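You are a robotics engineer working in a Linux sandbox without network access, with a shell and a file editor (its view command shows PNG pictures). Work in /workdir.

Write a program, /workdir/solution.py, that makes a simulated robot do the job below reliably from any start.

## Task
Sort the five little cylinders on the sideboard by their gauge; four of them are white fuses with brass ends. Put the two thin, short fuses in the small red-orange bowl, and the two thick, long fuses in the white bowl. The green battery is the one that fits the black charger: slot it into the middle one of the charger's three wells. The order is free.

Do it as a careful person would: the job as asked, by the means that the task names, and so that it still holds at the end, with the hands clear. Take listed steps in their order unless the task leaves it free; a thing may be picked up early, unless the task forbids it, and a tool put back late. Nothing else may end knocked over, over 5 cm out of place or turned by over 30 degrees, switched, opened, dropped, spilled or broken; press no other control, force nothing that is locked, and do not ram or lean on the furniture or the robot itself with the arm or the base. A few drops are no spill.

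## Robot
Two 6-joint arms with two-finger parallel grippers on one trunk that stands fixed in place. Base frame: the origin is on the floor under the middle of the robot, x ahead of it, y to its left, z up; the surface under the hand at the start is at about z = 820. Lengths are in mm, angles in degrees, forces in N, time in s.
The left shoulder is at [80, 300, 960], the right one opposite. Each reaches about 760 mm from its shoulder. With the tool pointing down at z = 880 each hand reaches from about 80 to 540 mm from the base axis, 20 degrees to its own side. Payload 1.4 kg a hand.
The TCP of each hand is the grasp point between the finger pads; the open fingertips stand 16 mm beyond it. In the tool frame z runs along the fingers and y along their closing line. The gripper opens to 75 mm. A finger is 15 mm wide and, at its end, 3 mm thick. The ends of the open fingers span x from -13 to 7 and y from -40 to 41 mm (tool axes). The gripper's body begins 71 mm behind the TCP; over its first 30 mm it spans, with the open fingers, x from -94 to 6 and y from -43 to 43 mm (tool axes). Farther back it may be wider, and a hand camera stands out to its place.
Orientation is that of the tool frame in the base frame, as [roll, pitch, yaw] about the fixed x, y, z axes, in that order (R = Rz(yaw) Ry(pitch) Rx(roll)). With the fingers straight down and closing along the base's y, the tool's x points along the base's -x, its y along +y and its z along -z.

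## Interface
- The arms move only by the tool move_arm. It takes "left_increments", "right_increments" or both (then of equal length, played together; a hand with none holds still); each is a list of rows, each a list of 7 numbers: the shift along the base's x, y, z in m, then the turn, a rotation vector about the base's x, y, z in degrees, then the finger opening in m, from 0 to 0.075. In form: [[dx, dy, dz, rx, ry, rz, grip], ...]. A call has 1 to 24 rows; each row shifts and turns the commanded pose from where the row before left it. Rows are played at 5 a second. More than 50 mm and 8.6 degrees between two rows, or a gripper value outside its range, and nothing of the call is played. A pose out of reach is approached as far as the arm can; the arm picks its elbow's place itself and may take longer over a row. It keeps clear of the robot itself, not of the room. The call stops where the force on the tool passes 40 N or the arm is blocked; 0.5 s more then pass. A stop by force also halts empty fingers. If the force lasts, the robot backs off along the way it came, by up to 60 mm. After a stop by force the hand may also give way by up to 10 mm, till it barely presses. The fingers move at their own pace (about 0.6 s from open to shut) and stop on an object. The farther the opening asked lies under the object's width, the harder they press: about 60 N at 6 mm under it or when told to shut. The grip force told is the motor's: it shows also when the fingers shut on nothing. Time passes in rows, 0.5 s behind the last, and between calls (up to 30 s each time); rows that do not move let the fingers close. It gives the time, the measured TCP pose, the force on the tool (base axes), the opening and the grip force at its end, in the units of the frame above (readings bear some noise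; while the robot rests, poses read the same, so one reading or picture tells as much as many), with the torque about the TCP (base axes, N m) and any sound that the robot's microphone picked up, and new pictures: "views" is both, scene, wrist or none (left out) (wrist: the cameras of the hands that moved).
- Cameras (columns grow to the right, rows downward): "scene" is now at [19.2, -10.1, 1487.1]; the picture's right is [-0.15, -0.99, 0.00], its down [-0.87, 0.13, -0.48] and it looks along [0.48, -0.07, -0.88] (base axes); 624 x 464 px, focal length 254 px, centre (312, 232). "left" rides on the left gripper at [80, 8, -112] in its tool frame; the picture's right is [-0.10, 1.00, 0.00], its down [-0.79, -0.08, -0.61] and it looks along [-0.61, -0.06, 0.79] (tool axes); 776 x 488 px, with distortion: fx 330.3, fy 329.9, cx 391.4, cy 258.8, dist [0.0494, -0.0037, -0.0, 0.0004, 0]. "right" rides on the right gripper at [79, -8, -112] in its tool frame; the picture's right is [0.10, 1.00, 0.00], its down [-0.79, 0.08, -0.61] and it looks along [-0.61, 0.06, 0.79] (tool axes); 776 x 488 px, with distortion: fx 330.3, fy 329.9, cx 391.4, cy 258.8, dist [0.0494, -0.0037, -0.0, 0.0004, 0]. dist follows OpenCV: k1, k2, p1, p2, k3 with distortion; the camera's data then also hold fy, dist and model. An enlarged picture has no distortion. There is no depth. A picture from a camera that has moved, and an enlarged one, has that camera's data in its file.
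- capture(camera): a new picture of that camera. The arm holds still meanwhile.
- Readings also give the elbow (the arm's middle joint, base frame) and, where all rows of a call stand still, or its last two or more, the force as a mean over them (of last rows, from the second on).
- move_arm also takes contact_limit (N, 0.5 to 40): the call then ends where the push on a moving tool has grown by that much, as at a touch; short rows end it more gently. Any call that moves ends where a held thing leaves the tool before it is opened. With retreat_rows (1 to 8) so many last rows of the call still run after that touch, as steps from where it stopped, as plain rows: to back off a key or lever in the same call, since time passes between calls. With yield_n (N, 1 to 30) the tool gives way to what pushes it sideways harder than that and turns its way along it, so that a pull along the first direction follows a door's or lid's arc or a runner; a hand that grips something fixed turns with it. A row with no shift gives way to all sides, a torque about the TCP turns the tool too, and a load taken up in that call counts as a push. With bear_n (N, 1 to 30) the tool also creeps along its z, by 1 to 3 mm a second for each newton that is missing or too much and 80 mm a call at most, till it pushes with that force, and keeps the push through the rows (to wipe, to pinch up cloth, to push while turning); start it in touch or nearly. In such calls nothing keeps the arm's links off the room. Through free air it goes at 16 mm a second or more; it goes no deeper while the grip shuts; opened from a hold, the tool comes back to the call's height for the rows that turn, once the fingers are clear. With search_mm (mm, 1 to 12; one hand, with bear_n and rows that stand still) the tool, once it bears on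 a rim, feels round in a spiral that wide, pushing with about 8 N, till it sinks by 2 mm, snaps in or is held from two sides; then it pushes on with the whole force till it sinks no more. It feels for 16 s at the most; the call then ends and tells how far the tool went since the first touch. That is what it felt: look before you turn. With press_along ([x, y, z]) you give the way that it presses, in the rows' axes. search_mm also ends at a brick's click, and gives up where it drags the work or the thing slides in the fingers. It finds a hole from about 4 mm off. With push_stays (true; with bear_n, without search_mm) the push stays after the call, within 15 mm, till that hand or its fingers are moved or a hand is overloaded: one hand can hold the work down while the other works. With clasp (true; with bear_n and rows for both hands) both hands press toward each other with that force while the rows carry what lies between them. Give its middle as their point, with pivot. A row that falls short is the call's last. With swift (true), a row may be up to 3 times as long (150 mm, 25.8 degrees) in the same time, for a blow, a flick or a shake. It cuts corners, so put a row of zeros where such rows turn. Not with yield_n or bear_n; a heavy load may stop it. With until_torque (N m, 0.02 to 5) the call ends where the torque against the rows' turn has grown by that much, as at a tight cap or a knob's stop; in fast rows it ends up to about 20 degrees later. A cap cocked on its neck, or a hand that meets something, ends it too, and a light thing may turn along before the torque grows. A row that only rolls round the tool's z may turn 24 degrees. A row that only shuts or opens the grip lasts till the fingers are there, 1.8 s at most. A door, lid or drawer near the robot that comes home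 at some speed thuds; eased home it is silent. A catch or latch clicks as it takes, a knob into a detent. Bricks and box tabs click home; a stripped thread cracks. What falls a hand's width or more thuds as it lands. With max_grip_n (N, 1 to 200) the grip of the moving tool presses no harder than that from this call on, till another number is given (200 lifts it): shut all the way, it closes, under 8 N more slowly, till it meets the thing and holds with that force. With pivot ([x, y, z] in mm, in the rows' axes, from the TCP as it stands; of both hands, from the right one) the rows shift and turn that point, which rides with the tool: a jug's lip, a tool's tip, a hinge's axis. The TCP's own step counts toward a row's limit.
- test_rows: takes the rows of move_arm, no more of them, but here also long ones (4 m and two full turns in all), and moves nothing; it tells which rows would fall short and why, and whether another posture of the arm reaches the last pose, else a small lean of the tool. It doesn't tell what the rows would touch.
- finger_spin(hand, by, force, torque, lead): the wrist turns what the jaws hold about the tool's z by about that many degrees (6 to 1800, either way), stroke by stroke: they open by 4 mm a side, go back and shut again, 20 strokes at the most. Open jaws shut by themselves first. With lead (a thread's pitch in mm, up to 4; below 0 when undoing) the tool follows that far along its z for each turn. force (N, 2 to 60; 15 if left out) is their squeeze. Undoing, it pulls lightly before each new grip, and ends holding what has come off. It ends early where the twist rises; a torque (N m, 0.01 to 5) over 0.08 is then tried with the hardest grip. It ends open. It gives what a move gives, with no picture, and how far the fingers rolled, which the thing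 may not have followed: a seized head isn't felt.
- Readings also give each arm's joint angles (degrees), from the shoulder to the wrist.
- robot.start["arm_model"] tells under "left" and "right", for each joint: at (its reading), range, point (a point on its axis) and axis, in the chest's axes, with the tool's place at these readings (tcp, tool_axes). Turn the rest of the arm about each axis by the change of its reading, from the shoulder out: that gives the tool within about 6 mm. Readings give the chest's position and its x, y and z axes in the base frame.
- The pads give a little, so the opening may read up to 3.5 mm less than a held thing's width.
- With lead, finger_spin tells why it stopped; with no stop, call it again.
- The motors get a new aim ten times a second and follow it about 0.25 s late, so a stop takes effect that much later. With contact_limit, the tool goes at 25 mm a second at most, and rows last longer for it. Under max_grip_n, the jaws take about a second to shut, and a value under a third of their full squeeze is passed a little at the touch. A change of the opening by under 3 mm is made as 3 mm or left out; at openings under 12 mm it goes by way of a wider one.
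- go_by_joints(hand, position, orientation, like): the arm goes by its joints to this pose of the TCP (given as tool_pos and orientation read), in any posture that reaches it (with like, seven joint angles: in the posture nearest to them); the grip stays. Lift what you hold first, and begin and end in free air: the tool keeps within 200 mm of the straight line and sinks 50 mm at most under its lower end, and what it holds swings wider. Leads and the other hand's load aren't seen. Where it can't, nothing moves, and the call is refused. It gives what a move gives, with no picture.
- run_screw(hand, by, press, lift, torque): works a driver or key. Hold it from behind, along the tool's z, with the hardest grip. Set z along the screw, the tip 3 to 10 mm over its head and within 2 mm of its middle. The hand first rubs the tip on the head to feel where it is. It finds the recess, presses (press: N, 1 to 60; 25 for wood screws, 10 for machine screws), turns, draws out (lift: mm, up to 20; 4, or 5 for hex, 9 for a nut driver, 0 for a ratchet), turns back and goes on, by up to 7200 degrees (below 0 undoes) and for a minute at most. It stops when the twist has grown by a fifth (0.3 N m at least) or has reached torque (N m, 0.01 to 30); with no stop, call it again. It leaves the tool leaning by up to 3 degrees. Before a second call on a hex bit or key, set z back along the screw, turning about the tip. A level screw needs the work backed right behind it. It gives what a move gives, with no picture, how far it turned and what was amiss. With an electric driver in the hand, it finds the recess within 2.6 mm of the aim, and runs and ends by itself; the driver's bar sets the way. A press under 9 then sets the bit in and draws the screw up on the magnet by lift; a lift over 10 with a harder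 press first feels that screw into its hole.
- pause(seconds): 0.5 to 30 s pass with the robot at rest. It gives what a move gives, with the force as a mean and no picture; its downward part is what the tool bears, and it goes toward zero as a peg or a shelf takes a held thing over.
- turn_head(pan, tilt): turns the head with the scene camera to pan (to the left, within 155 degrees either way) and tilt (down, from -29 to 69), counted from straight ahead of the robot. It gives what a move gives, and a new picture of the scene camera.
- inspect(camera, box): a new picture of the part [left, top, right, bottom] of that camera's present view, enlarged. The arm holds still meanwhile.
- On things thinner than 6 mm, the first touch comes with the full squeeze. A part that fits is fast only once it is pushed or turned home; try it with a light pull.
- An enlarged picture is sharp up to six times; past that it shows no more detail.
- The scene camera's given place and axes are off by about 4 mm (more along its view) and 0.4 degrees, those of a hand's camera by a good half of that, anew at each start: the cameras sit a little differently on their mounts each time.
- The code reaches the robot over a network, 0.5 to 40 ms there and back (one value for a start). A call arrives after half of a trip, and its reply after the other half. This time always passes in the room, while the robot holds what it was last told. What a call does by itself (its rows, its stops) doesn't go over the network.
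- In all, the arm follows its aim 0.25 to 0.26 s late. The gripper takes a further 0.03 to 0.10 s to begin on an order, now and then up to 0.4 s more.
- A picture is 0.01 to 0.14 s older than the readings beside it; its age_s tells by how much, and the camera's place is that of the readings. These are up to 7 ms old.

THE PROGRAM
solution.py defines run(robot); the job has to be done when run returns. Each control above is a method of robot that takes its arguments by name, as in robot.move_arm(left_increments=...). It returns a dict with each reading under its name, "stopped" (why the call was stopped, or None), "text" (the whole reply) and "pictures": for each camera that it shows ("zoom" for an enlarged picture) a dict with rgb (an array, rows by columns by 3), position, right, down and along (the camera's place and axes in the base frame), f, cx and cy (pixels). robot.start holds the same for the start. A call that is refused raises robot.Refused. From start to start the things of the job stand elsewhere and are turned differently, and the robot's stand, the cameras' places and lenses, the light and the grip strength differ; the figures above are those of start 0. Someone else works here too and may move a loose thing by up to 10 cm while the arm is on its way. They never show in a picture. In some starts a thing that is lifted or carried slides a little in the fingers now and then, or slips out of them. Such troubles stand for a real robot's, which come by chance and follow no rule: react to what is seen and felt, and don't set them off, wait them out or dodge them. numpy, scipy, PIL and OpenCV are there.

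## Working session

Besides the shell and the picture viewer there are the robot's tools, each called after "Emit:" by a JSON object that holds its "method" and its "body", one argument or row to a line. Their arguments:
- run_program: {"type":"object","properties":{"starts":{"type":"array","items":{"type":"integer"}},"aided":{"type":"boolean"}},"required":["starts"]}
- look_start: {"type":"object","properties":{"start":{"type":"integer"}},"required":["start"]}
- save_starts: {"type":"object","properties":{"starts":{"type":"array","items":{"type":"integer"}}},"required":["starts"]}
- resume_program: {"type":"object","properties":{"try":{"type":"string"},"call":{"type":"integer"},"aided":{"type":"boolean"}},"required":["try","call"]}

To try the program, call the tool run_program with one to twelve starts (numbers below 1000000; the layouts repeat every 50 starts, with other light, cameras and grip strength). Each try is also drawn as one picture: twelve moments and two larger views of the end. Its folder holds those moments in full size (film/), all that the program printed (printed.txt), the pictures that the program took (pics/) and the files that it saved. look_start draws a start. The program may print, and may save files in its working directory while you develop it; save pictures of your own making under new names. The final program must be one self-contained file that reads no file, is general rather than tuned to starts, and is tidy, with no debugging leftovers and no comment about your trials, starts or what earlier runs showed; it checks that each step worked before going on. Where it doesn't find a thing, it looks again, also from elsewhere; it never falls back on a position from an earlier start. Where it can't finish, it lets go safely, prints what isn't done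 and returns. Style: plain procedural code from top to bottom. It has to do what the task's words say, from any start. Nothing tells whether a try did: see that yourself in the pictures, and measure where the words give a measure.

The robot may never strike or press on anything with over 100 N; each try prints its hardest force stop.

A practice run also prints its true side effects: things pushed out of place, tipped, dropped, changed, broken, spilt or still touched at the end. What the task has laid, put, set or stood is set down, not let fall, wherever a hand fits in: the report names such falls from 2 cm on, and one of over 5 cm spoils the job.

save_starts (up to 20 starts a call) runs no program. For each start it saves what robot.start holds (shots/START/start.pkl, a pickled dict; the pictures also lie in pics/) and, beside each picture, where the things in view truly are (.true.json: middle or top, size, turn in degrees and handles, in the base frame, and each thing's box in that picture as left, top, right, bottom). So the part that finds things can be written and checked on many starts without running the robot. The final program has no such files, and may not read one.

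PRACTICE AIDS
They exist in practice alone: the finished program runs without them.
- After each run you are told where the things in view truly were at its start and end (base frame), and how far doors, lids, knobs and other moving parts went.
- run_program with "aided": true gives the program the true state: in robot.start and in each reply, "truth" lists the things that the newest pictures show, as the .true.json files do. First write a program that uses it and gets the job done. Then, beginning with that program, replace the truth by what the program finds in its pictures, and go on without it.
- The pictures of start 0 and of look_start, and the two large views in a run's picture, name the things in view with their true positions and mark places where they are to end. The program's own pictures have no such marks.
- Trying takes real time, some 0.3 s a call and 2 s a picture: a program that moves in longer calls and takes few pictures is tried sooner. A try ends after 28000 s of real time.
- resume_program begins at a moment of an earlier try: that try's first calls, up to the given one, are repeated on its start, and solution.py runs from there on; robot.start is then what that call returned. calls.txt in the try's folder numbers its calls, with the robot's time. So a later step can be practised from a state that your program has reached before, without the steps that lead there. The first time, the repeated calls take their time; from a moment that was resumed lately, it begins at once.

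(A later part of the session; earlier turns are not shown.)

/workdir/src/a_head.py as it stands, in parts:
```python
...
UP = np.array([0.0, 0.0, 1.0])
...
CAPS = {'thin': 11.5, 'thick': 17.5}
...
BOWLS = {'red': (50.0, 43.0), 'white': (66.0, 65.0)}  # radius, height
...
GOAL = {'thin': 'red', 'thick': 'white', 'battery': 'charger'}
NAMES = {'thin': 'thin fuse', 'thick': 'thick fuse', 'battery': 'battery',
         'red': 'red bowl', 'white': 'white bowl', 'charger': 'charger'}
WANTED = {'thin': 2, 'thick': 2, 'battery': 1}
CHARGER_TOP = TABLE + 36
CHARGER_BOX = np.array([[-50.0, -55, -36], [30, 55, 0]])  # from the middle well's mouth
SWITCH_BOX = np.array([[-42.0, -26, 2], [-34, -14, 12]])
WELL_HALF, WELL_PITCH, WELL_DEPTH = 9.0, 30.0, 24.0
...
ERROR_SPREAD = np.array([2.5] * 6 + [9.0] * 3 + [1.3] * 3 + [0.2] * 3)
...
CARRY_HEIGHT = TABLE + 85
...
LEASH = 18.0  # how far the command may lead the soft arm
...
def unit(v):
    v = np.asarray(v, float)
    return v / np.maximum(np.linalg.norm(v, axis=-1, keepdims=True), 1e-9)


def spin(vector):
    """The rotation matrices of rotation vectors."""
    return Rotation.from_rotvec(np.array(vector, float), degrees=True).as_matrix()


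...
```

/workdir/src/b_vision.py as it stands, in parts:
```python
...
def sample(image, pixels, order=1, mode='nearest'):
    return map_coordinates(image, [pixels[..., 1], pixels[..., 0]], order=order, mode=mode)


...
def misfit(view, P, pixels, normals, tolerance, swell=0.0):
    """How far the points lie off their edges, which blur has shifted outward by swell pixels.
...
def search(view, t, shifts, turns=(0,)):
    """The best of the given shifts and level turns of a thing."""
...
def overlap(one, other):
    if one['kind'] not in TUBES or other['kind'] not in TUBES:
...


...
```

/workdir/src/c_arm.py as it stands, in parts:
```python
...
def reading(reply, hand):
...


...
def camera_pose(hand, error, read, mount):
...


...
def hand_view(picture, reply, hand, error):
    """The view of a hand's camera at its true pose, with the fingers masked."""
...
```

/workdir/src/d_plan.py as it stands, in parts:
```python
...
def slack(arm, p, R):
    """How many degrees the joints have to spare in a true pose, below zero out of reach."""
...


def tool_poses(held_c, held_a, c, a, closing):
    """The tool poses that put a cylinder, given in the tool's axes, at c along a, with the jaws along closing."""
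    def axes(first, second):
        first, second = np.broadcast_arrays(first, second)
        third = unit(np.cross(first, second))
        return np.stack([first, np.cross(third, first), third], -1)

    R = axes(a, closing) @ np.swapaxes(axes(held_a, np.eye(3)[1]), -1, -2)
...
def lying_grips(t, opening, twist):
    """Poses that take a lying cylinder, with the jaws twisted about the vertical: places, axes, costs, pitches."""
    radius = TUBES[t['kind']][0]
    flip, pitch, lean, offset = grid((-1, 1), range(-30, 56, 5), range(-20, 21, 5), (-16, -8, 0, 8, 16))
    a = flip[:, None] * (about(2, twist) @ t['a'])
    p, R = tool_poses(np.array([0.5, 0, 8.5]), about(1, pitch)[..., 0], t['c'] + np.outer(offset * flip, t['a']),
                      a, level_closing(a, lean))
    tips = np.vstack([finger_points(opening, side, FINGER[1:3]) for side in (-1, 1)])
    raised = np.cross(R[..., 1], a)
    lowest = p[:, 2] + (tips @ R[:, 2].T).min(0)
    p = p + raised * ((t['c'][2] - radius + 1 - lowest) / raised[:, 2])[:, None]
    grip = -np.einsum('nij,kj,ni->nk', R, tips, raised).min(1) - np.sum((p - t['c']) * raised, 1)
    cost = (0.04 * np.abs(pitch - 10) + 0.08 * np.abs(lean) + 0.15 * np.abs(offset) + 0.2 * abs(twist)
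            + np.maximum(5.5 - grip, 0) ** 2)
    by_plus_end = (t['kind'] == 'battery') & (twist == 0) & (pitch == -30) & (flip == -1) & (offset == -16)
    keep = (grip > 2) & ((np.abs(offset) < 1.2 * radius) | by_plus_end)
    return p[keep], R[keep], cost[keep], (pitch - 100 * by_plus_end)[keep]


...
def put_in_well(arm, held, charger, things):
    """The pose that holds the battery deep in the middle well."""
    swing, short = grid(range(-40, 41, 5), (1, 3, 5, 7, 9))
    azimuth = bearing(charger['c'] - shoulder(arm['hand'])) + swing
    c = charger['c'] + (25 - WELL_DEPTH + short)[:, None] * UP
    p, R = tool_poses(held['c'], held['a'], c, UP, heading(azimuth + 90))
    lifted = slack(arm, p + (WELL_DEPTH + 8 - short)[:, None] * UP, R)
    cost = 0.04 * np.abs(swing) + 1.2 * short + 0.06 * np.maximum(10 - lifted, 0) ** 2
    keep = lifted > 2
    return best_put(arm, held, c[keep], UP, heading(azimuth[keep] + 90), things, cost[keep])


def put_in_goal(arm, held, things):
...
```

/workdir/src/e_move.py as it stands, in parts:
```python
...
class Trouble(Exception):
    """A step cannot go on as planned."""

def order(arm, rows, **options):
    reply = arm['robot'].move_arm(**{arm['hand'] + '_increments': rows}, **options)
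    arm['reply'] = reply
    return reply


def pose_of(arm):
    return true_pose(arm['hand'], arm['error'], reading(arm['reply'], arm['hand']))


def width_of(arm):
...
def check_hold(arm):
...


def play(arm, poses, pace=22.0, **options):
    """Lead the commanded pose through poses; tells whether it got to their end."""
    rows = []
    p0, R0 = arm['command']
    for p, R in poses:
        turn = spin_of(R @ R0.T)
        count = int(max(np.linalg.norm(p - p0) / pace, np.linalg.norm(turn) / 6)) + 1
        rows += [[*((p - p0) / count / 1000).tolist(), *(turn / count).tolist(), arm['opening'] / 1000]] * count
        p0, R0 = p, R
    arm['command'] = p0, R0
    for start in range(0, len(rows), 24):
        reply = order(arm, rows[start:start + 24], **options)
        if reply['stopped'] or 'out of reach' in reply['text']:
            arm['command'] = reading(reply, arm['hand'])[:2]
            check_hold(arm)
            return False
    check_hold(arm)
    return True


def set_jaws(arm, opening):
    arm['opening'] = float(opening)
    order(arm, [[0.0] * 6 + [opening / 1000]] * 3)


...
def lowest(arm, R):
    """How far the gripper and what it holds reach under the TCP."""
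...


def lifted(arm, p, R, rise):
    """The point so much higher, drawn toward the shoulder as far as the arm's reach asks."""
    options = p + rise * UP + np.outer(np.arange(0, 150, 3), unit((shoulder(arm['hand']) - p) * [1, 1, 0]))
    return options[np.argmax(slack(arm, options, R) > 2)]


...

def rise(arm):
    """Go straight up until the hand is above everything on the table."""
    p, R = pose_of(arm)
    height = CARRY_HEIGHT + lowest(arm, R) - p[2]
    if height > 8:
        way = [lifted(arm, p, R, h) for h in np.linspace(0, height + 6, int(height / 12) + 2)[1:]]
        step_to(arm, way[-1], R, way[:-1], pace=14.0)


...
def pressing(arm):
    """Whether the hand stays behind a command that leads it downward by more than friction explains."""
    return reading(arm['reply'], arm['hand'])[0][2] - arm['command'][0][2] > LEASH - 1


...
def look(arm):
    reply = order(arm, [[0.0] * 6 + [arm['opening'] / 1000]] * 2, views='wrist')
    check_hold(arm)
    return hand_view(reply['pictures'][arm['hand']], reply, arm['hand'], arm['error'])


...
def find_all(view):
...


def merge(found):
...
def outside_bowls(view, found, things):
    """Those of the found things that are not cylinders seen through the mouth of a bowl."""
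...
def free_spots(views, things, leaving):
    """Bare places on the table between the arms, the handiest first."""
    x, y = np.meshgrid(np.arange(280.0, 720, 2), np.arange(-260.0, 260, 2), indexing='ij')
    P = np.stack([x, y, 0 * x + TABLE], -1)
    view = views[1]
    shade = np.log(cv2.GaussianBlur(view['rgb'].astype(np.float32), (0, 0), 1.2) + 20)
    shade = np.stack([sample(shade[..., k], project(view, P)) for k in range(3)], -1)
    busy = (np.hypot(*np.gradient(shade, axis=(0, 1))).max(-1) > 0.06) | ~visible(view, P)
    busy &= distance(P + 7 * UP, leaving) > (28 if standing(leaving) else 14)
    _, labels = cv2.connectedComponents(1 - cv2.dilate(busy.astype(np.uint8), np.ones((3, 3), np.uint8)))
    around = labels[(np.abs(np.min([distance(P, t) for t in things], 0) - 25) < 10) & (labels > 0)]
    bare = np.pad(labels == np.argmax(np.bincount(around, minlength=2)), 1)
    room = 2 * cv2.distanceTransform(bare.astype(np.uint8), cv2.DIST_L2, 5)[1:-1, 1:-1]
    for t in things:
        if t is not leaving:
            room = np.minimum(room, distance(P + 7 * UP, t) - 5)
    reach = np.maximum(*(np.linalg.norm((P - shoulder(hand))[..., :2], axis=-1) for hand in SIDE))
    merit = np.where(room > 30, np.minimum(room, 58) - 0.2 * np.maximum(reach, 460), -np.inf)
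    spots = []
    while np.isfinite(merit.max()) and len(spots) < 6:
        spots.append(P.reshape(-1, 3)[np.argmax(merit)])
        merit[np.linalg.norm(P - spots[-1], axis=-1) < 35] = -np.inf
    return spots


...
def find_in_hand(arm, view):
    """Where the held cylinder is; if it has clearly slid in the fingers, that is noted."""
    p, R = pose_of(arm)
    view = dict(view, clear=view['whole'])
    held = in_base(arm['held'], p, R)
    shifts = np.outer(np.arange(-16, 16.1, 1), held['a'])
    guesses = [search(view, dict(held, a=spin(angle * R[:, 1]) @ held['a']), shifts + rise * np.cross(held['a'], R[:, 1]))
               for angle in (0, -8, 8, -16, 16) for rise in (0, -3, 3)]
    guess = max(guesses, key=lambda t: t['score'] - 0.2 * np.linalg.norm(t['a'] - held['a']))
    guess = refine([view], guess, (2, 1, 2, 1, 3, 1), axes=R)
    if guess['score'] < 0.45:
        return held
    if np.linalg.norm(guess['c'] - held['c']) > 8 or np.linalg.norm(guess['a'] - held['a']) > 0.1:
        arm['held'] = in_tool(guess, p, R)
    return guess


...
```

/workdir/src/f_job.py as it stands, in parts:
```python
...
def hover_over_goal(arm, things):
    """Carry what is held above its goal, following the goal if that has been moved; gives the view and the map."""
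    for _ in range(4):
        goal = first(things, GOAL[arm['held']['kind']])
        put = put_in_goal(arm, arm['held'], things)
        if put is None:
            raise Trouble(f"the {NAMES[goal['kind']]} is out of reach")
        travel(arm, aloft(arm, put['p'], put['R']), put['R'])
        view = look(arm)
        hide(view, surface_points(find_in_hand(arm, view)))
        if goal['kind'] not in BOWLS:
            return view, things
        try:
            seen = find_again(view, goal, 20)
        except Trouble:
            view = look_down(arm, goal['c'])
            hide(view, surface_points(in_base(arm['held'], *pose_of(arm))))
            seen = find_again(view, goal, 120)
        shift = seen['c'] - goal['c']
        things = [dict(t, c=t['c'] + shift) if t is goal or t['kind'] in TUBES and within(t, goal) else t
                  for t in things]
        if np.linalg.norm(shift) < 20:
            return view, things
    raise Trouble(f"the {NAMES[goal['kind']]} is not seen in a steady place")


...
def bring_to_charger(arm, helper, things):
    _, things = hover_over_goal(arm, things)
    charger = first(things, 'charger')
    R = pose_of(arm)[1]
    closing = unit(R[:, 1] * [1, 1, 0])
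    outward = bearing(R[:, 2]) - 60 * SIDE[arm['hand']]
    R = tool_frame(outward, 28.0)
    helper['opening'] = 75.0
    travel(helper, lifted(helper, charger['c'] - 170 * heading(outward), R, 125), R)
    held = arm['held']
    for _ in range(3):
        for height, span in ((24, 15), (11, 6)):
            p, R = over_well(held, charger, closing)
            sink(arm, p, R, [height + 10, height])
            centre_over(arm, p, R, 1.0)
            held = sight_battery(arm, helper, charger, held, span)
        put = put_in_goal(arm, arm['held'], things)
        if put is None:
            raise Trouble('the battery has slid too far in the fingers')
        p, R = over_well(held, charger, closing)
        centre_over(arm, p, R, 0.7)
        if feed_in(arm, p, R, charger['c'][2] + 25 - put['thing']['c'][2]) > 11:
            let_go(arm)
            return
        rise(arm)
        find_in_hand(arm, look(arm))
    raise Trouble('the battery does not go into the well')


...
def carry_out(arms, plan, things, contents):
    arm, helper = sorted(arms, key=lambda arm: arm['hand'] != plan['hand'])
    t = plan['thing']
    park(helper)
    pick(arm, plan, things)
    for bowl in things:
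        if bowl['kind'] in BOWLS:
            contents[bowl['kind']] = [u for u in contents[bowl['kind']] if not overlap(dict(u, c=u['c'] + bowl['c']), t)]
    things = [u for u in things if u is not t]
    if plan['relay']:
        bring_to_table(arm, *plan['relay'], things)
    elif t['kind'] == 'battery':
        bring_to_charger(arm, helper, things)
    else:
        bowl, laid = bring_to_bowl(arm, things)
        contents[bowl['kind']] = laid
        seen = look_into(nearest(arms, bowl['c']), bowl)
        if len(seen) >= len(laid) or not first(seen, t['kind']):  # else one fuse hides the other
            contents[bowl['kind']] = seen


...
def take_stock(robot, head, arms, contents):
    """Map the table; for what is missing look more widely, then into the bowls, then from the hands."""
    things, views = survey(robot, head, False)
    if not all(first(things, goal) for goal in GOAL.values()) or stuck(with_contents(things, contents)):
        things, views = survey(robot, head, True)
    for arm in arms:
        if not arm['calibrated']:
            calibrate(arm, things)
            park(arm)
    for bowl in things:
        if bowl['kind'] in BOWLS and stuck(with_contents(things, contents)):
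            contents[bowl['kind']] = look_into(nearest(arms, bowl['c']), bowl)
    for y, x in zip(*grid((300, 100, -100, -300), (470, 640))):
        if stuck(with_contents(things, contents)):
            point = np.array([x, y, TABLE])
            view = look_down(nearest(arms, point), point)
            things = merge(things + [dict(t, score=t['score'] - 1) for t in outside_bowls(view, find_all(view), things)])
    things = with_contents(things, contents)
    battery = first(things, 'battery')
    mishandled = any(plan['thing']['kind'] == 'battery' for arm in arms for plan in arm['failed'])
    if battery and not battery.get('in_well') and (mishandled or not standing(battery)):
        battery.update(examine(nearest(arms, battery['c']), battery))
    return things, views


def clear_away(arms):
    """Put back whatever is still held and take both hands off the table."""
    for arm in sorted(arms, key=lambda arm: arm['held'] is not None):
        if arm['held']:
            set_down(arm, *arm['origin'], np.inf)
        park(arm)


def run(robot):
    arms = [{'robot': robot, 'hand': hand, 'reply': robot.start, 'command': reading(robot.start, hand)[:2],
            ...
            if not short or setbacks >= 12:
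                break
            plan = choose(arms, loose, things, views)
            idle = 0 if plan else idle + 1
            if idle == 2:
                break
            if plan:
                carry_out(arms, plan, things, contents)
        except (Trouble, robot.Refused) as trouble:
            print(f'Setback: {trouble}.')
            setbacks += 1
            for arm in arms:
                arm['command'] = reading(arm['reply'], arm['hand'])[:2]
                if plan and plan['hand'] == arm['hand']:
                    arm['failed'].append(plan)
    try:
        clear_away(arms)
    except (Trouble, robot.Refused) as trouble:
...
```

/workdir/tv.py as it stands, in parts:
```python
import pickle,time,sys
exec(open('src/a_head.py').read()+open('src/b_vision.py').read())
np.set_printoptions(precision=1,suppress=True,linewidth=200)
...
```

```bash
cd /workdir && python3 - <<'E'
import re
def sub(f,a,b):
    s=open(f).read();assert s.count(a)==1,(f,a,s.count(a));open(f,'w').write(s.replace(a,b))
e='src/e_move.py';f='src/f_job.py'
sub(e,'''def order(arm, rows, **options):
    reply = arm['robot'].move_arm(**{arm['hand'] + '_increments': rows}, **options)
    arm['reply'] = reply
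    return reply
''','''def order(arm, rows, **options):
    """Play rows and keep track of the commanded pose; tells whether they ran to their end."""
    reply = arm['reply'] = arm['robot'].move_arm(**{arm['hand'] + '_increments': rows}, **options)
    if reply['stopped'] or 'out of reach' in reply['text']:
        arm['command'] = reading(reply, arm['hand'])[:2]
        return False
    for row in np.array(rows):
        arm['command'] = arm['command'][0] + 1000 * row[:3], spin(row[3:6]) @ arm['command'][1]
    return True
''')
sub(e,'''    arm['command'] = p0, R0
    for start in range(0, len(rows), 24):
        reply = order(arm, rows[start:start + 24], **options)
        if reply['stopped'] or 'out of reach' in reply['text']:
            arm['command'] = reading(reply, arm['hand'])[:2]
            check_hold(arm)
            return False
    check_hold(arm)
    return True
''','''    went = all(order(arm, rows[start:start + 24], **options) for start in range(0, len(rows), 24))
    check_hold(arm)
    return went
''')
sub(e,'''    order(arm, [[0.0] * 6 + [opening / 1000]] * 3)
''','''    for _ in range(3):
        if order(arm, [[0.0] * 6 + [opening / 1000]] * 3):
            break
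''')
sub(e,'''def rise(arm):
    """Go straight up until the hand is above everything on the table."""
    p, R = pose_of(arm)
    height = CARRY_HEIGHT + lowest(arm, R) - p[2]
    if height > 8:
        way =''','''def lag(arm):
    """How far the hand stays above its command."""
    return reading(arm['reply'], arm['hand'])[0][2] - arm['command'][0][2]


def rise(arm):
    """Go straight up until the hand is above everything on the table."""
    p, R = pose_of(arm)
    height = CARRY_HEIGHT + lowest(arm, R) - p[2]
    if height > 8:
        if lag(arm) > 0:  # cease to press first, so that nothing is dragged along
            play(arm, [(arm['command'][0] + (lag(arm) + 4) * UP, arm['command'][1])])
        way =''')
sub(e,'''    return reading(arm['reply'], arm['hand'])[0][2] - arm['command'][0][2] > LEASH - 1
''','''    return lag(arm) > LEASH - 1
''')
sub(e,'''    reply = order(arm, [[0.0] * 6 + [arm['opening'] / 1000]] * 2, views='wrist')
    check_hold(arm)
    return hand_view(reply['pictures'][arm['hand']], reply, arm['hand'], arm['error'])
''','''    order(arm, [[0.0] * 6 + [arm['opening'] / 1000]] * 2, views='wrist')
    check_hold(arm)
    return hand_view(arm['reply']['pictures'][arm['hand']], arm['reply'], arm['hand'], arm['error'])
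''')
sub(f,'''            for arm in arms:
                arm['command'] = reading(arm['reply'], arm['hand'])[:2]
                if plan and''','''            for arm in arms:
                if plan and''')
sub(f,"put = put_in_goal(arm, arm['held'], things)\n        if put is None:\n            raise Trouble('the battery has slid","put = put_in_goal(arm, dict(arm['held'], a=held['a']), things)\n        if put is None:\n            raise Trouble('the battery has slid")
E
cat src/b_vision.py
```

```text
# ---------------------------------------------------------------- pictures

def view_of(picture):
    """A picture without distortion, with its camera's pose and a mask of what can be trusted."""
    rgb, f = picture['rgb'], picture['f']
    clear = np.full(rgb.shape[:2], 255, np.uint8)
    if 'dist' in picture:
        plain = np.array([[f, 0, picture['cx']], [0, f, picture['cy']], [0, 0, 1]])
        lens = plain.copy()
        lens[1, 1] = picture['fy']
        rgb, clear = (cv2.undistort(m, lens, np.array(picture['dist'], float), None, plain) for m in (rgb, clear))
    clear = cv2.erode(clear // 255, np.ones((7, 7), np.uint8), borderValue=0)
    u, _, v = np.linalg.svd(np.column_stack([picture['right'], picture['down'], picture['along']]))
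    return {'rgb': rgb, 'clear': clear, 'tints': {}, 'p': np.array(picture['position'], float), 'R': u @ v,
            'f': f, 'centre': np.array([picture['cx'], picture['cy']]) - 0.5}


def project(view, P):
    d = (P - view['p']) @ view['R']
    return view['centre'] + view['f'] * d[..., :2] / np.maximum(d[..., 2:], 1)


def on_plane(view, pixels, z):
    flat = (pixels - view['centre']) / view['f']
    d = np.concatenate([flat, np.ones(flat.shape[:-1] + (1,))], -1) @ view['R'].T
    return view['p'] + d * (z - view['p'][2]) / np.minimum(d[..., 2:], -1e-3)


def sample(image, pixels, order=1, mode='nearest'):
    return map_coordinates(image, [pixels[..., 1], pixels[..., 0]], order=order, mode=mode)


def visible(view, P):
    return sample(view['clear'], project(view, P), 0, 'constant') > 0


def hide(view, P):
    """Take the convex body with the corners P out of what the view is trusted for."""
    hull = cv2.convexHull(np.clip(project(view, P), -5000, 5000).astype(np.int32))
    cv2.fillConvexPoly(view['clear'], hull, 0)
    cv2.polylines(view['clear'], [hull], True, 0, int(view['f'] / 35))


def tint(view, name):
    """A map of how much each pixel has of a colour; a clear edge is a step of about one."""
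    if name not in view['tints']:
        r, g, b = cv2.split(cv2.GaussianBlur(view['rgb'].astype(np.float32), (0, 0), 0.8))
        top = np.maximum(np.maximum(r, g), b) + 40
        if name == 'brass':
            m = np.clip(10 * (np.minimum(g, r) - b - 0.33 * np.maximum(r - b, 0)) / top - 0.3, 0, 1)
        elif name == 'green':
            m = np.clip((g - r) / top / 0.3, 0, 1) * (b - g < 0.4 * (g - r) + 2)
        elif name == 'red':
            m = np.clip((r - g - 0.17 * top) / 45, 0, 1)
        elif name == 'light':
            m = 1.5 * np.log(np.minimum(np.minimum(r, g), b) + 60)
        elif name == 'dark':
            m = -2 * np.log(top)
        else:
            m = 4 * (b - r) / top - 0.6 * np.log(top)
        view['tints'][name] = m.astype(np.float32)
    return view['tints'][name]


def tube_outline(eye, t, start, end, ends, count):
    """The outline of a stretch of a cylinder: its points, their tangents and their outward normals.

    Of the two ends, 'face' counts the end face in, 'band' only the mantle, None leaves the end out.
    """
    c, a, radius = t['c'], t['a'], TUBES[t['kind']][0]
    toward = eye - c - a * ((eye - c) @ a)
    grazing = np.arccos(min(radius / max(np.linalg.norm(toward), 1), 0.99))
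    toward = unit(toward)
    across = np.cross(a, toward)
    along = np.linspace(start, end, count + 2)[1:-1, None]
    P, T, N = [], [], []
    for angle in (grazing, -grazing):
        out = np.cos(angle) * toward + np.sin(angle) * across
        P.append(c + a * along + radius * out)
        T.append(np.tile(a, (count, 1)))
        N.append(np.tile(out, (count, 1)))
    for place, axial, how in ((start, -a, ends[0]), (end, a, ends[1])):
        if how:
            far_rim = how == 'face' and (eye - c - a * place) @ axial > 0
            angle = np.linspace(-0.9, 0.9, 6)[:, None] + np.pi * far_rim
            out = np.cos(angle) * toward + np.sin(angle) * across
            P.append(c + a * place + radius * out)
            T.append(np.cos(angle) * across - np.sin(angle) * toward)
            N.append(unit(axial + out * far_rim))
    return np.vstack(P), np.vstack(T), np.vstack(N)


def wells_outline():
    y, side, along = grid((-WELL_PITCH, 0, WELL_PITCH), range(0, 360, 90), np.linspace(-0.75, 0.75, 6))
    N, T = heading(side), heading(side + 90)
    return np.outer(y, [0, 1, 0]) + WELL_HALF * (N + along[:, None] * T), T, N


def box_outline(eye, box, rounding, count):
    """The outline of a box with rounded edges, without its foot, in the box's own axes."""
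    middle, half = box.mean(0), np.ptp(box, axis=0) / 2 - rounding
    faces = np.vstack([heading(np.arange(0.0, 360, 90)), UP])
    P, T, N = [], [], []
    for i, j in ((0, 1), (1, 2), (2, 3), (3, 0), (0, 4), (1, 4), (2, 4), (3, 4)):
        edge = middle + half * (faces[i] + faces[j])
        if ((eye - edge) @ faces[i]) * ((eye - edge) @ faces[j]) < 0:
            along = np.cross(faces[i], faces[j])
            out = unit(np.cross(along, eye - edge))
            out *= np.sign(out @ (faces[i] + faces[j]))
            steps = np.linspace(-0.8, 0.8, count if j == 4 else 3)[:, None]
            P.append(edge + rounding * out + steps * half * along)
            T.append(np.tile(along, (len(steps), 1)))
            N.append(np.tile(out, (len(steps), 1)))
    return [np.vstack(rows + [np.zeros((0, 3))]) for rows in (P, T, N)]


def charger_axes(charger):
    return np.column_stack([charger['a'], np.cross(UP, charger['a']), UP])


def outline(eye, t):
    """The parts of a thing's outline as seen from eye: (tint inside, points, tangents, normals)."""
    kind = t['kind']
    if kind in CAPS:
        half = TUBES[kind][1]
        body = half - CAPS[kind]
        return [('brass', *tube_outline(eye, t, -half, -body, ('face', 'band'), 5)),
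                ('brass', *tube_outline(eye, t, body, half, ('band', 'face'), 5)),
                ('light', *tube_outline(eye, t, -body, body, (None, None), 6))]
    if kind == 'battery':
        sunk = t['a'][2] > 0.9 and t.get('in_well')
        start = CHARGER_TOP + 3 - t['c'][2] if sunk else -SLEEVE
        return [('green', *tube_outline(eye, t, start, SLEEVE, (None if sunk else 'band', 'band'), 16))]
    if kind in BOWLS:
        radius, height = BOWLS[kind]
        N = heading(bearing(t['c'] - eye) + np.arange(-180.0, 180, 5))
        P = t['c'] + height * UP + radius * N
        if kind == 'red':
            knee = t['c'] + KNEE[1] * height * UP + KNEE[0] * radius * N
            wall = np.cross(np.cross(UP, N), P - knee)
            P = np.where(np.sum((eye - P) * wall, 1, keepdims=True) > 0, knee, P)
        thirds = np.array_split(np.arange(len(P)), 3)
        return [('red' if kind == 'red' else 'light', P[i], np.cross(UP, N[i]), N[i]) for i in thirds]
    axes = charger_axes(t)
    eye = (eye - t['c']) @ axes
    parts = [('dark', *wells_outline()), ('slate', *box_outline(eye, CHARGER_BOX, 1.0, 10)),
             ('red', *box_outline(eye, SWITCH_BOX, 1.5, 4))]
    return [(name, t['c'] + P @ axes.T, T @ axes.T, N @ axes.T) for name, P, T, N in parts if len(P)]


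def likeness(view, t, shifts=np.zeros((1, 3))):
    """How well the picture shows the thing's outline, from 0 to 1, for each shift of the thing."""
    margin = 3.0 if t['kind'] in BOWLS else 2.0
    logs = []
    for name, P, _, N in outline(view['p'], t):
        P = P + shifts[:, None]
        image = tint(view, name)
        step = sample(image, project(view, P - margin * N)) - sample(image, project(view, P + margin * N))
        seen = visible(view, P)
        mean = np.sum(np.clip(step / 0.6, -0.5, 1) * seen, 1) / np.maximum(seen.sum(1), 0.5 * seen.shape[1])
        logs.append(np.log(np.maximum(mean, 0.2 if name == 'light' and t['kind'] in CAPS else 0.02)))
    return np.exp(np.mean(logs, 0))


def edges(view, t, reach):
    """The picture's edges within reach (mm) of the thing's outline: points, pixels, pixel normals."""
    found = []
    reach = max(2.0, np.ceil(reach * view['f'] / np.linalg.norm(t['c'] - view['p'])))
    offsets = np.arange(-reach - 3, reach + 3.1, 0.5)
    for name, P, T, N in outline(view['p'], t):
        pixel = project(view, P)
        tangent = unit(project(view, P + 0.1 * T) - pixel)
        normal = tangent[:, ::-1] * [1, -1]
        normal *= np.sign(np.sum(normal * (project(view, P + 0.1 * N) - pixel), 1))[:, None]
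        line = pixel[:, None] + normal[:, None] * offsets[:, None]
        profile = sum(sample(tint(view, name), line + k * tangent[:, None]) for k in (-1, 0, 1)) / 3
        fall = -8 * gaussian_filter1d(profile, 2, axis=1, order=1)
        peak = (fall >= np.roll(fall, 1, 1)) & (fall >= np.roll(fall, -1, 1))
        merit = (fall * peak * np.exp(-0.5 * (offsets / reach) ** 2))[:, 6:-6]
        i, k = np.arange(len(P)), np.argmax(merit, 1) + 6
        before, top, after = fall[i, k - 1], fall[i, k], fall[i, k + 1]
        offset = offsets[k] + 0.25 * (before - after) / np.minimum(before - 2 * top + after, -1e-9)
        good = (merit.max(1) > 0.15) & visible(view, P)
        found.append((P[good], (pixel + normal * offset[:, None])[good], normal[good]))
    return [np.vstack(column) for column in zip(*found)]


def misfit(view, P, pixels, normals, tolerance, swell=0.0):
    """How far the points lie off their edges, which blur has shifted outward by swell pixels.

    It counts in about pixels, and little beyond the tolerance (mm).
    """
    scale = np.linalg.norm(P - view['p'], axis=1) / view['f']
    off = np.sum((project(view, P) - pixels) * normals, 1) + swell
    return soften(off * scale, tolerance) / np.hypot(scale, 0.3)


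def refine(views, t, freedom, reaches=(3, 1.5, 1), axes=np.eye(3)):
    """Fit a thing to the pictures' edges; freedom is its leeway in shift and turn along the axes."""
    def motion(x):
        return axes @ (x[:6] * freedom)[:3], spin(axes @ (x[:6] * freedom)[3:])

    def residuals(x):
        shift, turn = motion(x)
        return np.concatenate([x] + [0.5 * misfit(view, t['c'] + shift + P @ turn.T, pixels, normals, reach / 2, swell)
                                     for swell, (view, P, pixels, normals) in zip(x[6:], matches)])

    x = np.zeros(6 + len(views))
    shift, turn = motion(x)
    for reach in reaches:
        matches = []
        for view in views:
            P, pixels, normals = edges(view, dict(t, c=t['c'] + shift, a=turn @ t['a']), reach)
            matches.append((view, (P - t['c'] - shift) @ turn, pixels, normals))
        x = least_squares(residuals, x, ftol=1e-4).x
        shift, turn = motion(x)
    t = dict(t, c=t['c'] + shift, a=turn @ t['a'])
    return dict(t, score=max(likeness(view, t)[0] for view in views))


def level_shifts(span, step):
    steps = np.arange(-span, span + 0.01, step)
    return np.column_stack(grid(steps, steps, [0]))


def search(view, t, shifts, turns=(0,)):
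    """The best of the given shifts and level turns of a thing."""
    best = dict(t, score=-1)
    for turn in turns:
        turned = dict(t, a=about(2, turn) @ t['a'])
        scores = likeness(view, turned, shifts)
        if scores.max() > best['score']:
            best = dict(turned, c=t['c'] + shifts[np.argmax(scores)], score=scores.max())
    return best


def patches(view, mask, z, smallest, largest, step):
    """For each patch of a mask with a fitting area (mm2), places all over it on the plane z."""
    count, labels, stats, middles = cv2.connectedComponentsWithStats(mask.astype(np.uint8) & view['clear'])
    for i in range(1, count):
        middle = on_plane(view, middles[i], z)
        area = stats[i, cv2.CC_STAT_AREA] * (np.linalg.norm(middle - view['p']) / view['f']) ** 2
        if smallest < area < largest and 250 < middle[0] < 850 and abs(middle[1]) < 650:
            places = on_plane(view, np.argwhere(labels == i)[:, ::-1].astype(float), z)
            places[:, :2] = np.round(places[:, :2] / step) * step
            yield np.unique(places.round(1), axis=0)


def candidates(view, t, places, anchor, turns):
    """For each level turn, the best pose of the thing that has its point anchor at one of the places."""
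    middle = places.mean(0)
    for turn in turns:
        R = about(2, turn)
        yield search(view, dict(t, c=middle - R @ anchor, a=R @ t['a']), places - middle)


def axis_points(t, count=9):
    radius, half = TUBES[t['kind']]
    return t['c'] + np.linspace(radius - half, half - radius, count)[:, None] * t['a']


def overlap(one, other):
    if one['kind'] not in TUBES or other['kind'] not in TUBES:
        return one['kind'] == other['kind']
    gap = np.linalg.norm((axis_points(one)[:, None] - axis_points(other))[..., :2], axis=-1).min()
    return gap < 0.7 * (TUBES[one['kind']][0] + TUBES[other['kind']][0])


def confirm(view, guesses, freedom, least):
    """Refine the better guesses and keep those that stand the test."""
    found = []
    for guess in sorted(guesses, key=lambda t: -t['score'])[:60]:
        if guess['score'] > 0.6 * least and not any(overlap(guess, t) for t in found):
            t = refine([view], guess, freedom, (4, 2, 1))
            if t['score'] > least:
                found.append(t)
    return found


def find_fuses(view):
    guesses = []
    for kind, cap in CAPS.items():
        radius, half = TUBES[kind]
        mask = cv2.GaussianBlur(tint(view, 'brass'), (0, 0), 1.5) > 0.4
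        for places in patches(view, mask, TABLE + radius, 0.4 * radius * cap, 9 * radius * cap, 2.5):
            guesses += candidates(view, thing(kind, UP, [1, 0, 0]), places, [half - cap / 2, 0, 0], range(0, 360, 10))
    return confirm(view, guesses, (10, 10, 0.1, 0.1, 0.1, 20), 0.55)


def find_fuses_in(view, bowl):
    """Guesses at the fuses in a bowl, by their brass alone, as touching ones have no clear outline."""
    def cover(start, end, aside):
        along, across = grid(np.linspace(start, end, 6)[1:-1], radius * np.array(aside))
        P = t['c'] + 0.5 * radius * UP + np.outer(along, t['a']) + np.outer(across, np.cross(UP, t['a']))
        return sample(brass, project(view, P + shifts[:, None])).mean(1)

    highlight = 2 * int(2.5 * view['f'] / np.linalg.norm(bowl['c'] - view['p'])) + 1
    brass = cv2.morphologyEx(tint(view, 'brass') * view['clear'], cv2.MORPH_CLOSE, np.ones((highlight, highlight)))
    guesses, shifts = [], level_shifts(30, 1.5)
    for kind, cap in CAPS.items():
        radius, half = TUBES[kind]
        for turn in range(0, 180, 6):
            t = thing(kind, bowl['c'] + 2 * radius * UP, heading(turn))
            caps = [cover(way * half, way * (half - cap), (-0.5, 0, 0.5)) for way in (-1, 1)]
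            beside = [cover(half, half - cap, [side]) + cover(-half, cap - half, [side]) for side in (-1.3, 1.3)]
            score = np.min(caps, 0) - cover(cap - half, half - cap, [0]) - 0.2 * np.min(beside, 0)
            guesses += [dict(t, c=t['c'] + shifts[i], score=score[i]) for i in np.flatnonzero(score > 0.5)]
    return guesses


def find_battery(view, floor=TABLE):
    mask = cv2.GaussianBlur(tint(view, 'green'), (0, 0), 1.5) > 0.4
    found = []
    for height, axis, turns in ((25, UP, [0]), (7, [1, 0, 0], range(0, 180, 10))):
        guesses = []
        for places in patches(view, mask, floor + height, 80, 1500, 2):
            guesses += candidates(view, thing('battery', UP, axis), places, np.zeros(3), turns)
        found += confirm(view, guesses, (10, 10, 0.1, 0.1, 0.1, 20), 0.55)
    return found


def nub_contrast(view, c, a):
    """How clearly the picture shows a nub standing out of the battery's end along a."""
    sight = unit(c + SLEEVE * a - view['p'])
    along, aside = np.meshgrid(np.arange(2.6, 3.7, 0.2), np.arange(-3.5, 3.6, 0.25), indexing='ij')
    along = along + SLEEVE + 6 * max(sight @ a, 0)
    P = c + along[..., None] * a + aside[..., None] * unit(np.cross(a, sight))
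    profile = sample(tint(view, 'light'), project(view, P)).mean(0)
    return np.abs(np.diff(profile)).sum() - abs(profile[-1] - profile[0])


def find_bowls(view):
    light = tint(view, 'light')
    masks = {'red': cv2.GaussianBlur(tint(view, 'red'), (0, 0), 0.02 * view['f']) > 0.3,
             'white': cv2.GaussianBlur(light, (0, 0), 3) > np.percentile(light, 99) - 0.8}
    guesses = []
    for kind, (_, height) in BOWLS.items():
        for places in patches(view, masks[kind], TABLE + height, 2500, 1e6, 3):
            guesses += candidates(view, thing(kind, UP), places, height * UP, [0])
    return confirm(view, guesses, (10, 10, 0.1, 0.1, 0.1, 0.1), 0.45)


def find_charger(view):
    switch = SWITCH_BOX.mean(0)
    guesses = []
    for places in patches(view, tint(view, 'red') > 0.5, CHARGER_TOP + switch[2], 60, 400, 2):
        guesses += candidates(view, thing('charger', UP, [1, 0, 0]), places, switch, range(0, 360, 5))
    return confirm(view, guesses, (10, 10, 0.1, 0.1, 0.1, 10), 0.5)
```

```bash
cd /workdir && python3 - <<'E'
def sub(f,a,b):
    s=open(f).read();assert s.count(a)==1,(f,a,s.count(a));open(f,'w').write(s.replace(a,b))
a='src/a_head.py';e='src/e_move.py';f='src/f_job.py';c='src/c_arm.py'
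sub(a,"WANTED = {'thin': 2, 'thick': 2, 'battery': 1}\n","""WANTED = {'thin': 2, 'thick': 2, 'battery': 1}
TASKS = {'thin': 'both thin fuses in the red bowl', 'thick': 'both thick fuses in the white bowl',
         'battery': "the battery in the charger's middle well"}
""")
sub(f,'''        except (Trouble, robot.Refused) as trouble:
            print(f'Setback: {trouble}.')''','''        except (Trouble, ValueError, robot.Refused) as trouble:
            print(f'Setback: {trouble}.')''')
sub(f,'''    try:
        clear_away(arms)
    except (Trouble, robot.Refused) as trouble:
        print(f'The hands are not clear: {trouble}.')
    for kind in short:
        print(f'Not done: not every {NAMES[kind]} is seen in the {NAMES[GOAL[kind]]}.')
    if not short:
        print('Done: the fuses are in their bowls and the battery is in the middle well.')
''','''    for _ in range(3):
        try:
            clear_away(arms)
            break
        except (Trouble, robot.Refused) as trouble:
            print(f'The hands are not clear yet: {trouble}.')
    for kind, task in TASKS.items():
        print(f"{'Not done' if kind in short else 'Done'}: {task}.")
''')
E
./mk.sh final; awk 'length>120{print FILENAME":"FNR": "length": "$0}' src/*.py; python3 - <<'E'
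import ast,collections
T=ast.parse(open('/workdir/solution.py').read())
use=collections.Counter(n.id for n in ast.walk(T) if isinstance(n,ast.Name) and isinstance(n.ctx,ast.Load))
for n in T.body:
    names=[n.name] if isinstance(n,(ast.FunctionDef,ast.ClassDef)) else [x.id for t in getattr(n,'targets',[]) for x in ast.walk(t) if isinstance(x,ast.Name)]
    if isinstance(n,(ast.Import,ast.ImportFrom)): names=[a.asname or a.name for a in n.names]
    for x in names:
        if not use[x]: print('unused global',x)
    if isinstance(n,ast.FunctionDef):
        loads={m.id for m in ast.walk(n) if isinstance(m,ast.Name) and isinstance(m.ctx,ast.Load)}
        st={m.id for m in ast.walk(n) if isinstance(m,ast.Name) and isinstance(m.ctx,ast.Store)}|{a.arg for a in n.args.args}
        for x in st-loads-{'_'}: print('unused local',n.name,x)
        glob={m.name for m in T.body if isinstance(m,ast.FunctionDef)}
        for x in st&glob: print('shadows',n.name,x)
E
```

```text
1571 solution.py
src/c_arm.py:97: 121:         return [misfit(dict(view, **camera_pose(hand, x * ERROR_SPREAD, view['read'], view['mount'])), *match, tolerance)
src/e_move.py:304: 123:         if t['kind'] in CAPS and 0 < (t['c'] - view['p']) @ view['R'][:, 2] < (battery['c'] - view['p']) @ view['R'][:, 2]:
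src/e_move.py:321: 122:     guesses = [search(view, dict(held, a=spin(angle * R[:, 1]) @ held['a']), shifts + rise * np.cross(held['a'], R[:, 1]))
src/f_job.py:212: 121:             contents[bowl['kind']] = [u for u in contents[bowl['kind']] if not overlap(dict(u, c=u['c'] + bowl['c']), t)]
src/f_job.py:266: 121:             things = merge(things + [dict(t, score=t['score'] - 1) for t in outside_bowls(view, find_all(view), things)])
shadows sample order
shadows tool_poses first
shadows lying_grips lowest
shadows put_in_well lifted
shadows lifted rise
shadows find_in_hand rise
unused global run
```

```bash
cd /workdir && python3 - <<'E'
def sub(f,a,b):
    s=open(f).read();assert s.count(a)==1,(f,a,s.count(a));open(f,'w').write(s.replace(a,b))
b='src/b_vision.py';d='src/d_plan.py';e='src/e_move.py';f='src/f_job.py';c='src/c_arm.py'
sub(c,'''        return [misfit(dict(view, **camera_pose(hand, x * ERROR_SPREAD, view['read'], view['mount'])), *match, tolerance)
                for view, match in sightings]
''','''        poses = [camera_pose(hand, x * ERROR_SPREAD, view['read'], view['mount']) for view, _ in sightings]
        return [misfit(dict(view, **pose), *match, tolerance) for pose, (view, match) in zip(poses, sightings)]
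''')
sub(e,'''    for t in things:
        if t['kind'] in CAPS and 0 < (t['c'] - view['p']) @ view['R'][:, 2] < (battery['c'] - view['p']) @ view['R'][:, 2]:
''','''    sight = view['R'][:, 2]
    for t in things:
        if t['kind'] in CAPS and view['p'] @ sight < t['c'] @ sight < battery['c'] @ sight:
''')
sub(e,'''    shifts = np.outer(np.arange(-16, 16.1, 1), held['a'])
    guesses = [search(view, dict(held, a=spin(angle * R[:, 1]) @ held['a']), shifts + rise * np.cross(held['a'], R[:, 1]))
               for angle in (0, -8, 8, -16, 16) for rise in (0, -3, 3)]
''','''    shifts, across = np.outer(np.arange(-16, 16.1, 1), held['a']), np.cross(held['a'], R[:, 1])
    guesses = [search(view, dict(held, a=spin(angle * R[:, 1]) @ held['a']), shifts + aside * across)
               for angle in (0, -8, 8, -16, 16) for aside in (0, -3, 3)]
''')
sub(f,'''    for bowl in things:
        if bowl['kind'] in BOWLS:
            contents[bowl['kind']] = [u for u in contents[bowl['kind']] if not overlap(dict(u, c=u['c'] + bowl['c']), t)]
''','''    for kind in BOWLS:
        bowl = first(things, kind)
        if bowl:
            contents[kind] = [u for u in contents[kind] if not overlap(dict(u, c=u['c'] + bowl['c']), t)]
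''')
sub(f,'''            things = merge(things + [dict(t, score=t['score'] - 1) for t in outside_bowls(view, find_all(view), things)])
''','''            found = outside_bowls(view, find_all(view), things)
            things = merge(things + [dict(t, score=t['score'] - 1) for t in found])
''')
sub(b,'''def sample(image, pixels, order=1, mode='nearest'):
    return map_coordinates(image, [pixels[..., 1], pixels[..., 0]], order=order, mode=mode)''','''def sample(image, pixels, degree=1, mode='nearest'):
    return map_coordinates(image, [pixels[..., 1], pixels[..., 0]], order=degree, mode=mode)''')
sub(d,'''    def axes(first, second):
        first, second = np.broadcast_arrays(first, second)
        third = unit(np.cross(first, second))
        return np.stack([first, np.cross(third, first), third], -1)
''','''    def axes(x, y):
        x, y = np.broadcast_arrays(x, y)
        z = unit(np.cross(x, y))
        return np.stack([x, np.cross(z, x), z], -1)
''')
sub(d,"    lowest = p[:, 2] + (tips @ R[:, 2].T).min(0)\n    p = p + raised * ((t['c'][2] - radius + 1 - lowest)","    tip_height = p[:, 2] + (tips @ R[:, 2].T).min(0)\n    p = p + raised * ((t['c'][2] - radius + 1 - tip_height)")
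sub(d,'''    lifted = slack(arm, p + (WELL_DEPTH + 8 - short)[:, None] * UP, R)
    cost = 0.04 * np.abs(swing) + 1.2 * short + 0.06 * np.maximum(10 - lifted, 0) ** 2
    keep = lifted > 2
''','''    spare_above = slack(arm, p + (WELL_DEPTH + 8 - short)[:, None] * UP, R)
    cost = 0.04 * np.abs(swing) + 1.2 * short + 0.06 * np.maximum(10 - spare_above, 0) ** 2
    keep = spare_above > 2
''')
sub(e,'''def lifted(arm, p, R, rise):
    """The point so much higher, drawn toward the shoulder as far as the arm's reach asks."""
    options = p + rise * UP +''','''def lifted(arm, p, R, height):
    """The point so much higher, drawn toward the shoulder as far as the arm's reach asks."""
    options = p + height * UP +''')
E
grep -n "order=" src/*.py; ./mk.sh; awk 'length>120{print FILENAME":"FNR": "length}' src/*.py; cp -r src src_017
```

```text
src/b_vision.py:31:    return map_coordinates(image, [pixels[..., 1], pixels[..., 0]], order=degree, mode=mode)
src/b_vision.py:178:        fall = -8 * gaussian_filter1d(profile, 2, axis=1, order=1)
1648 solution.py
```

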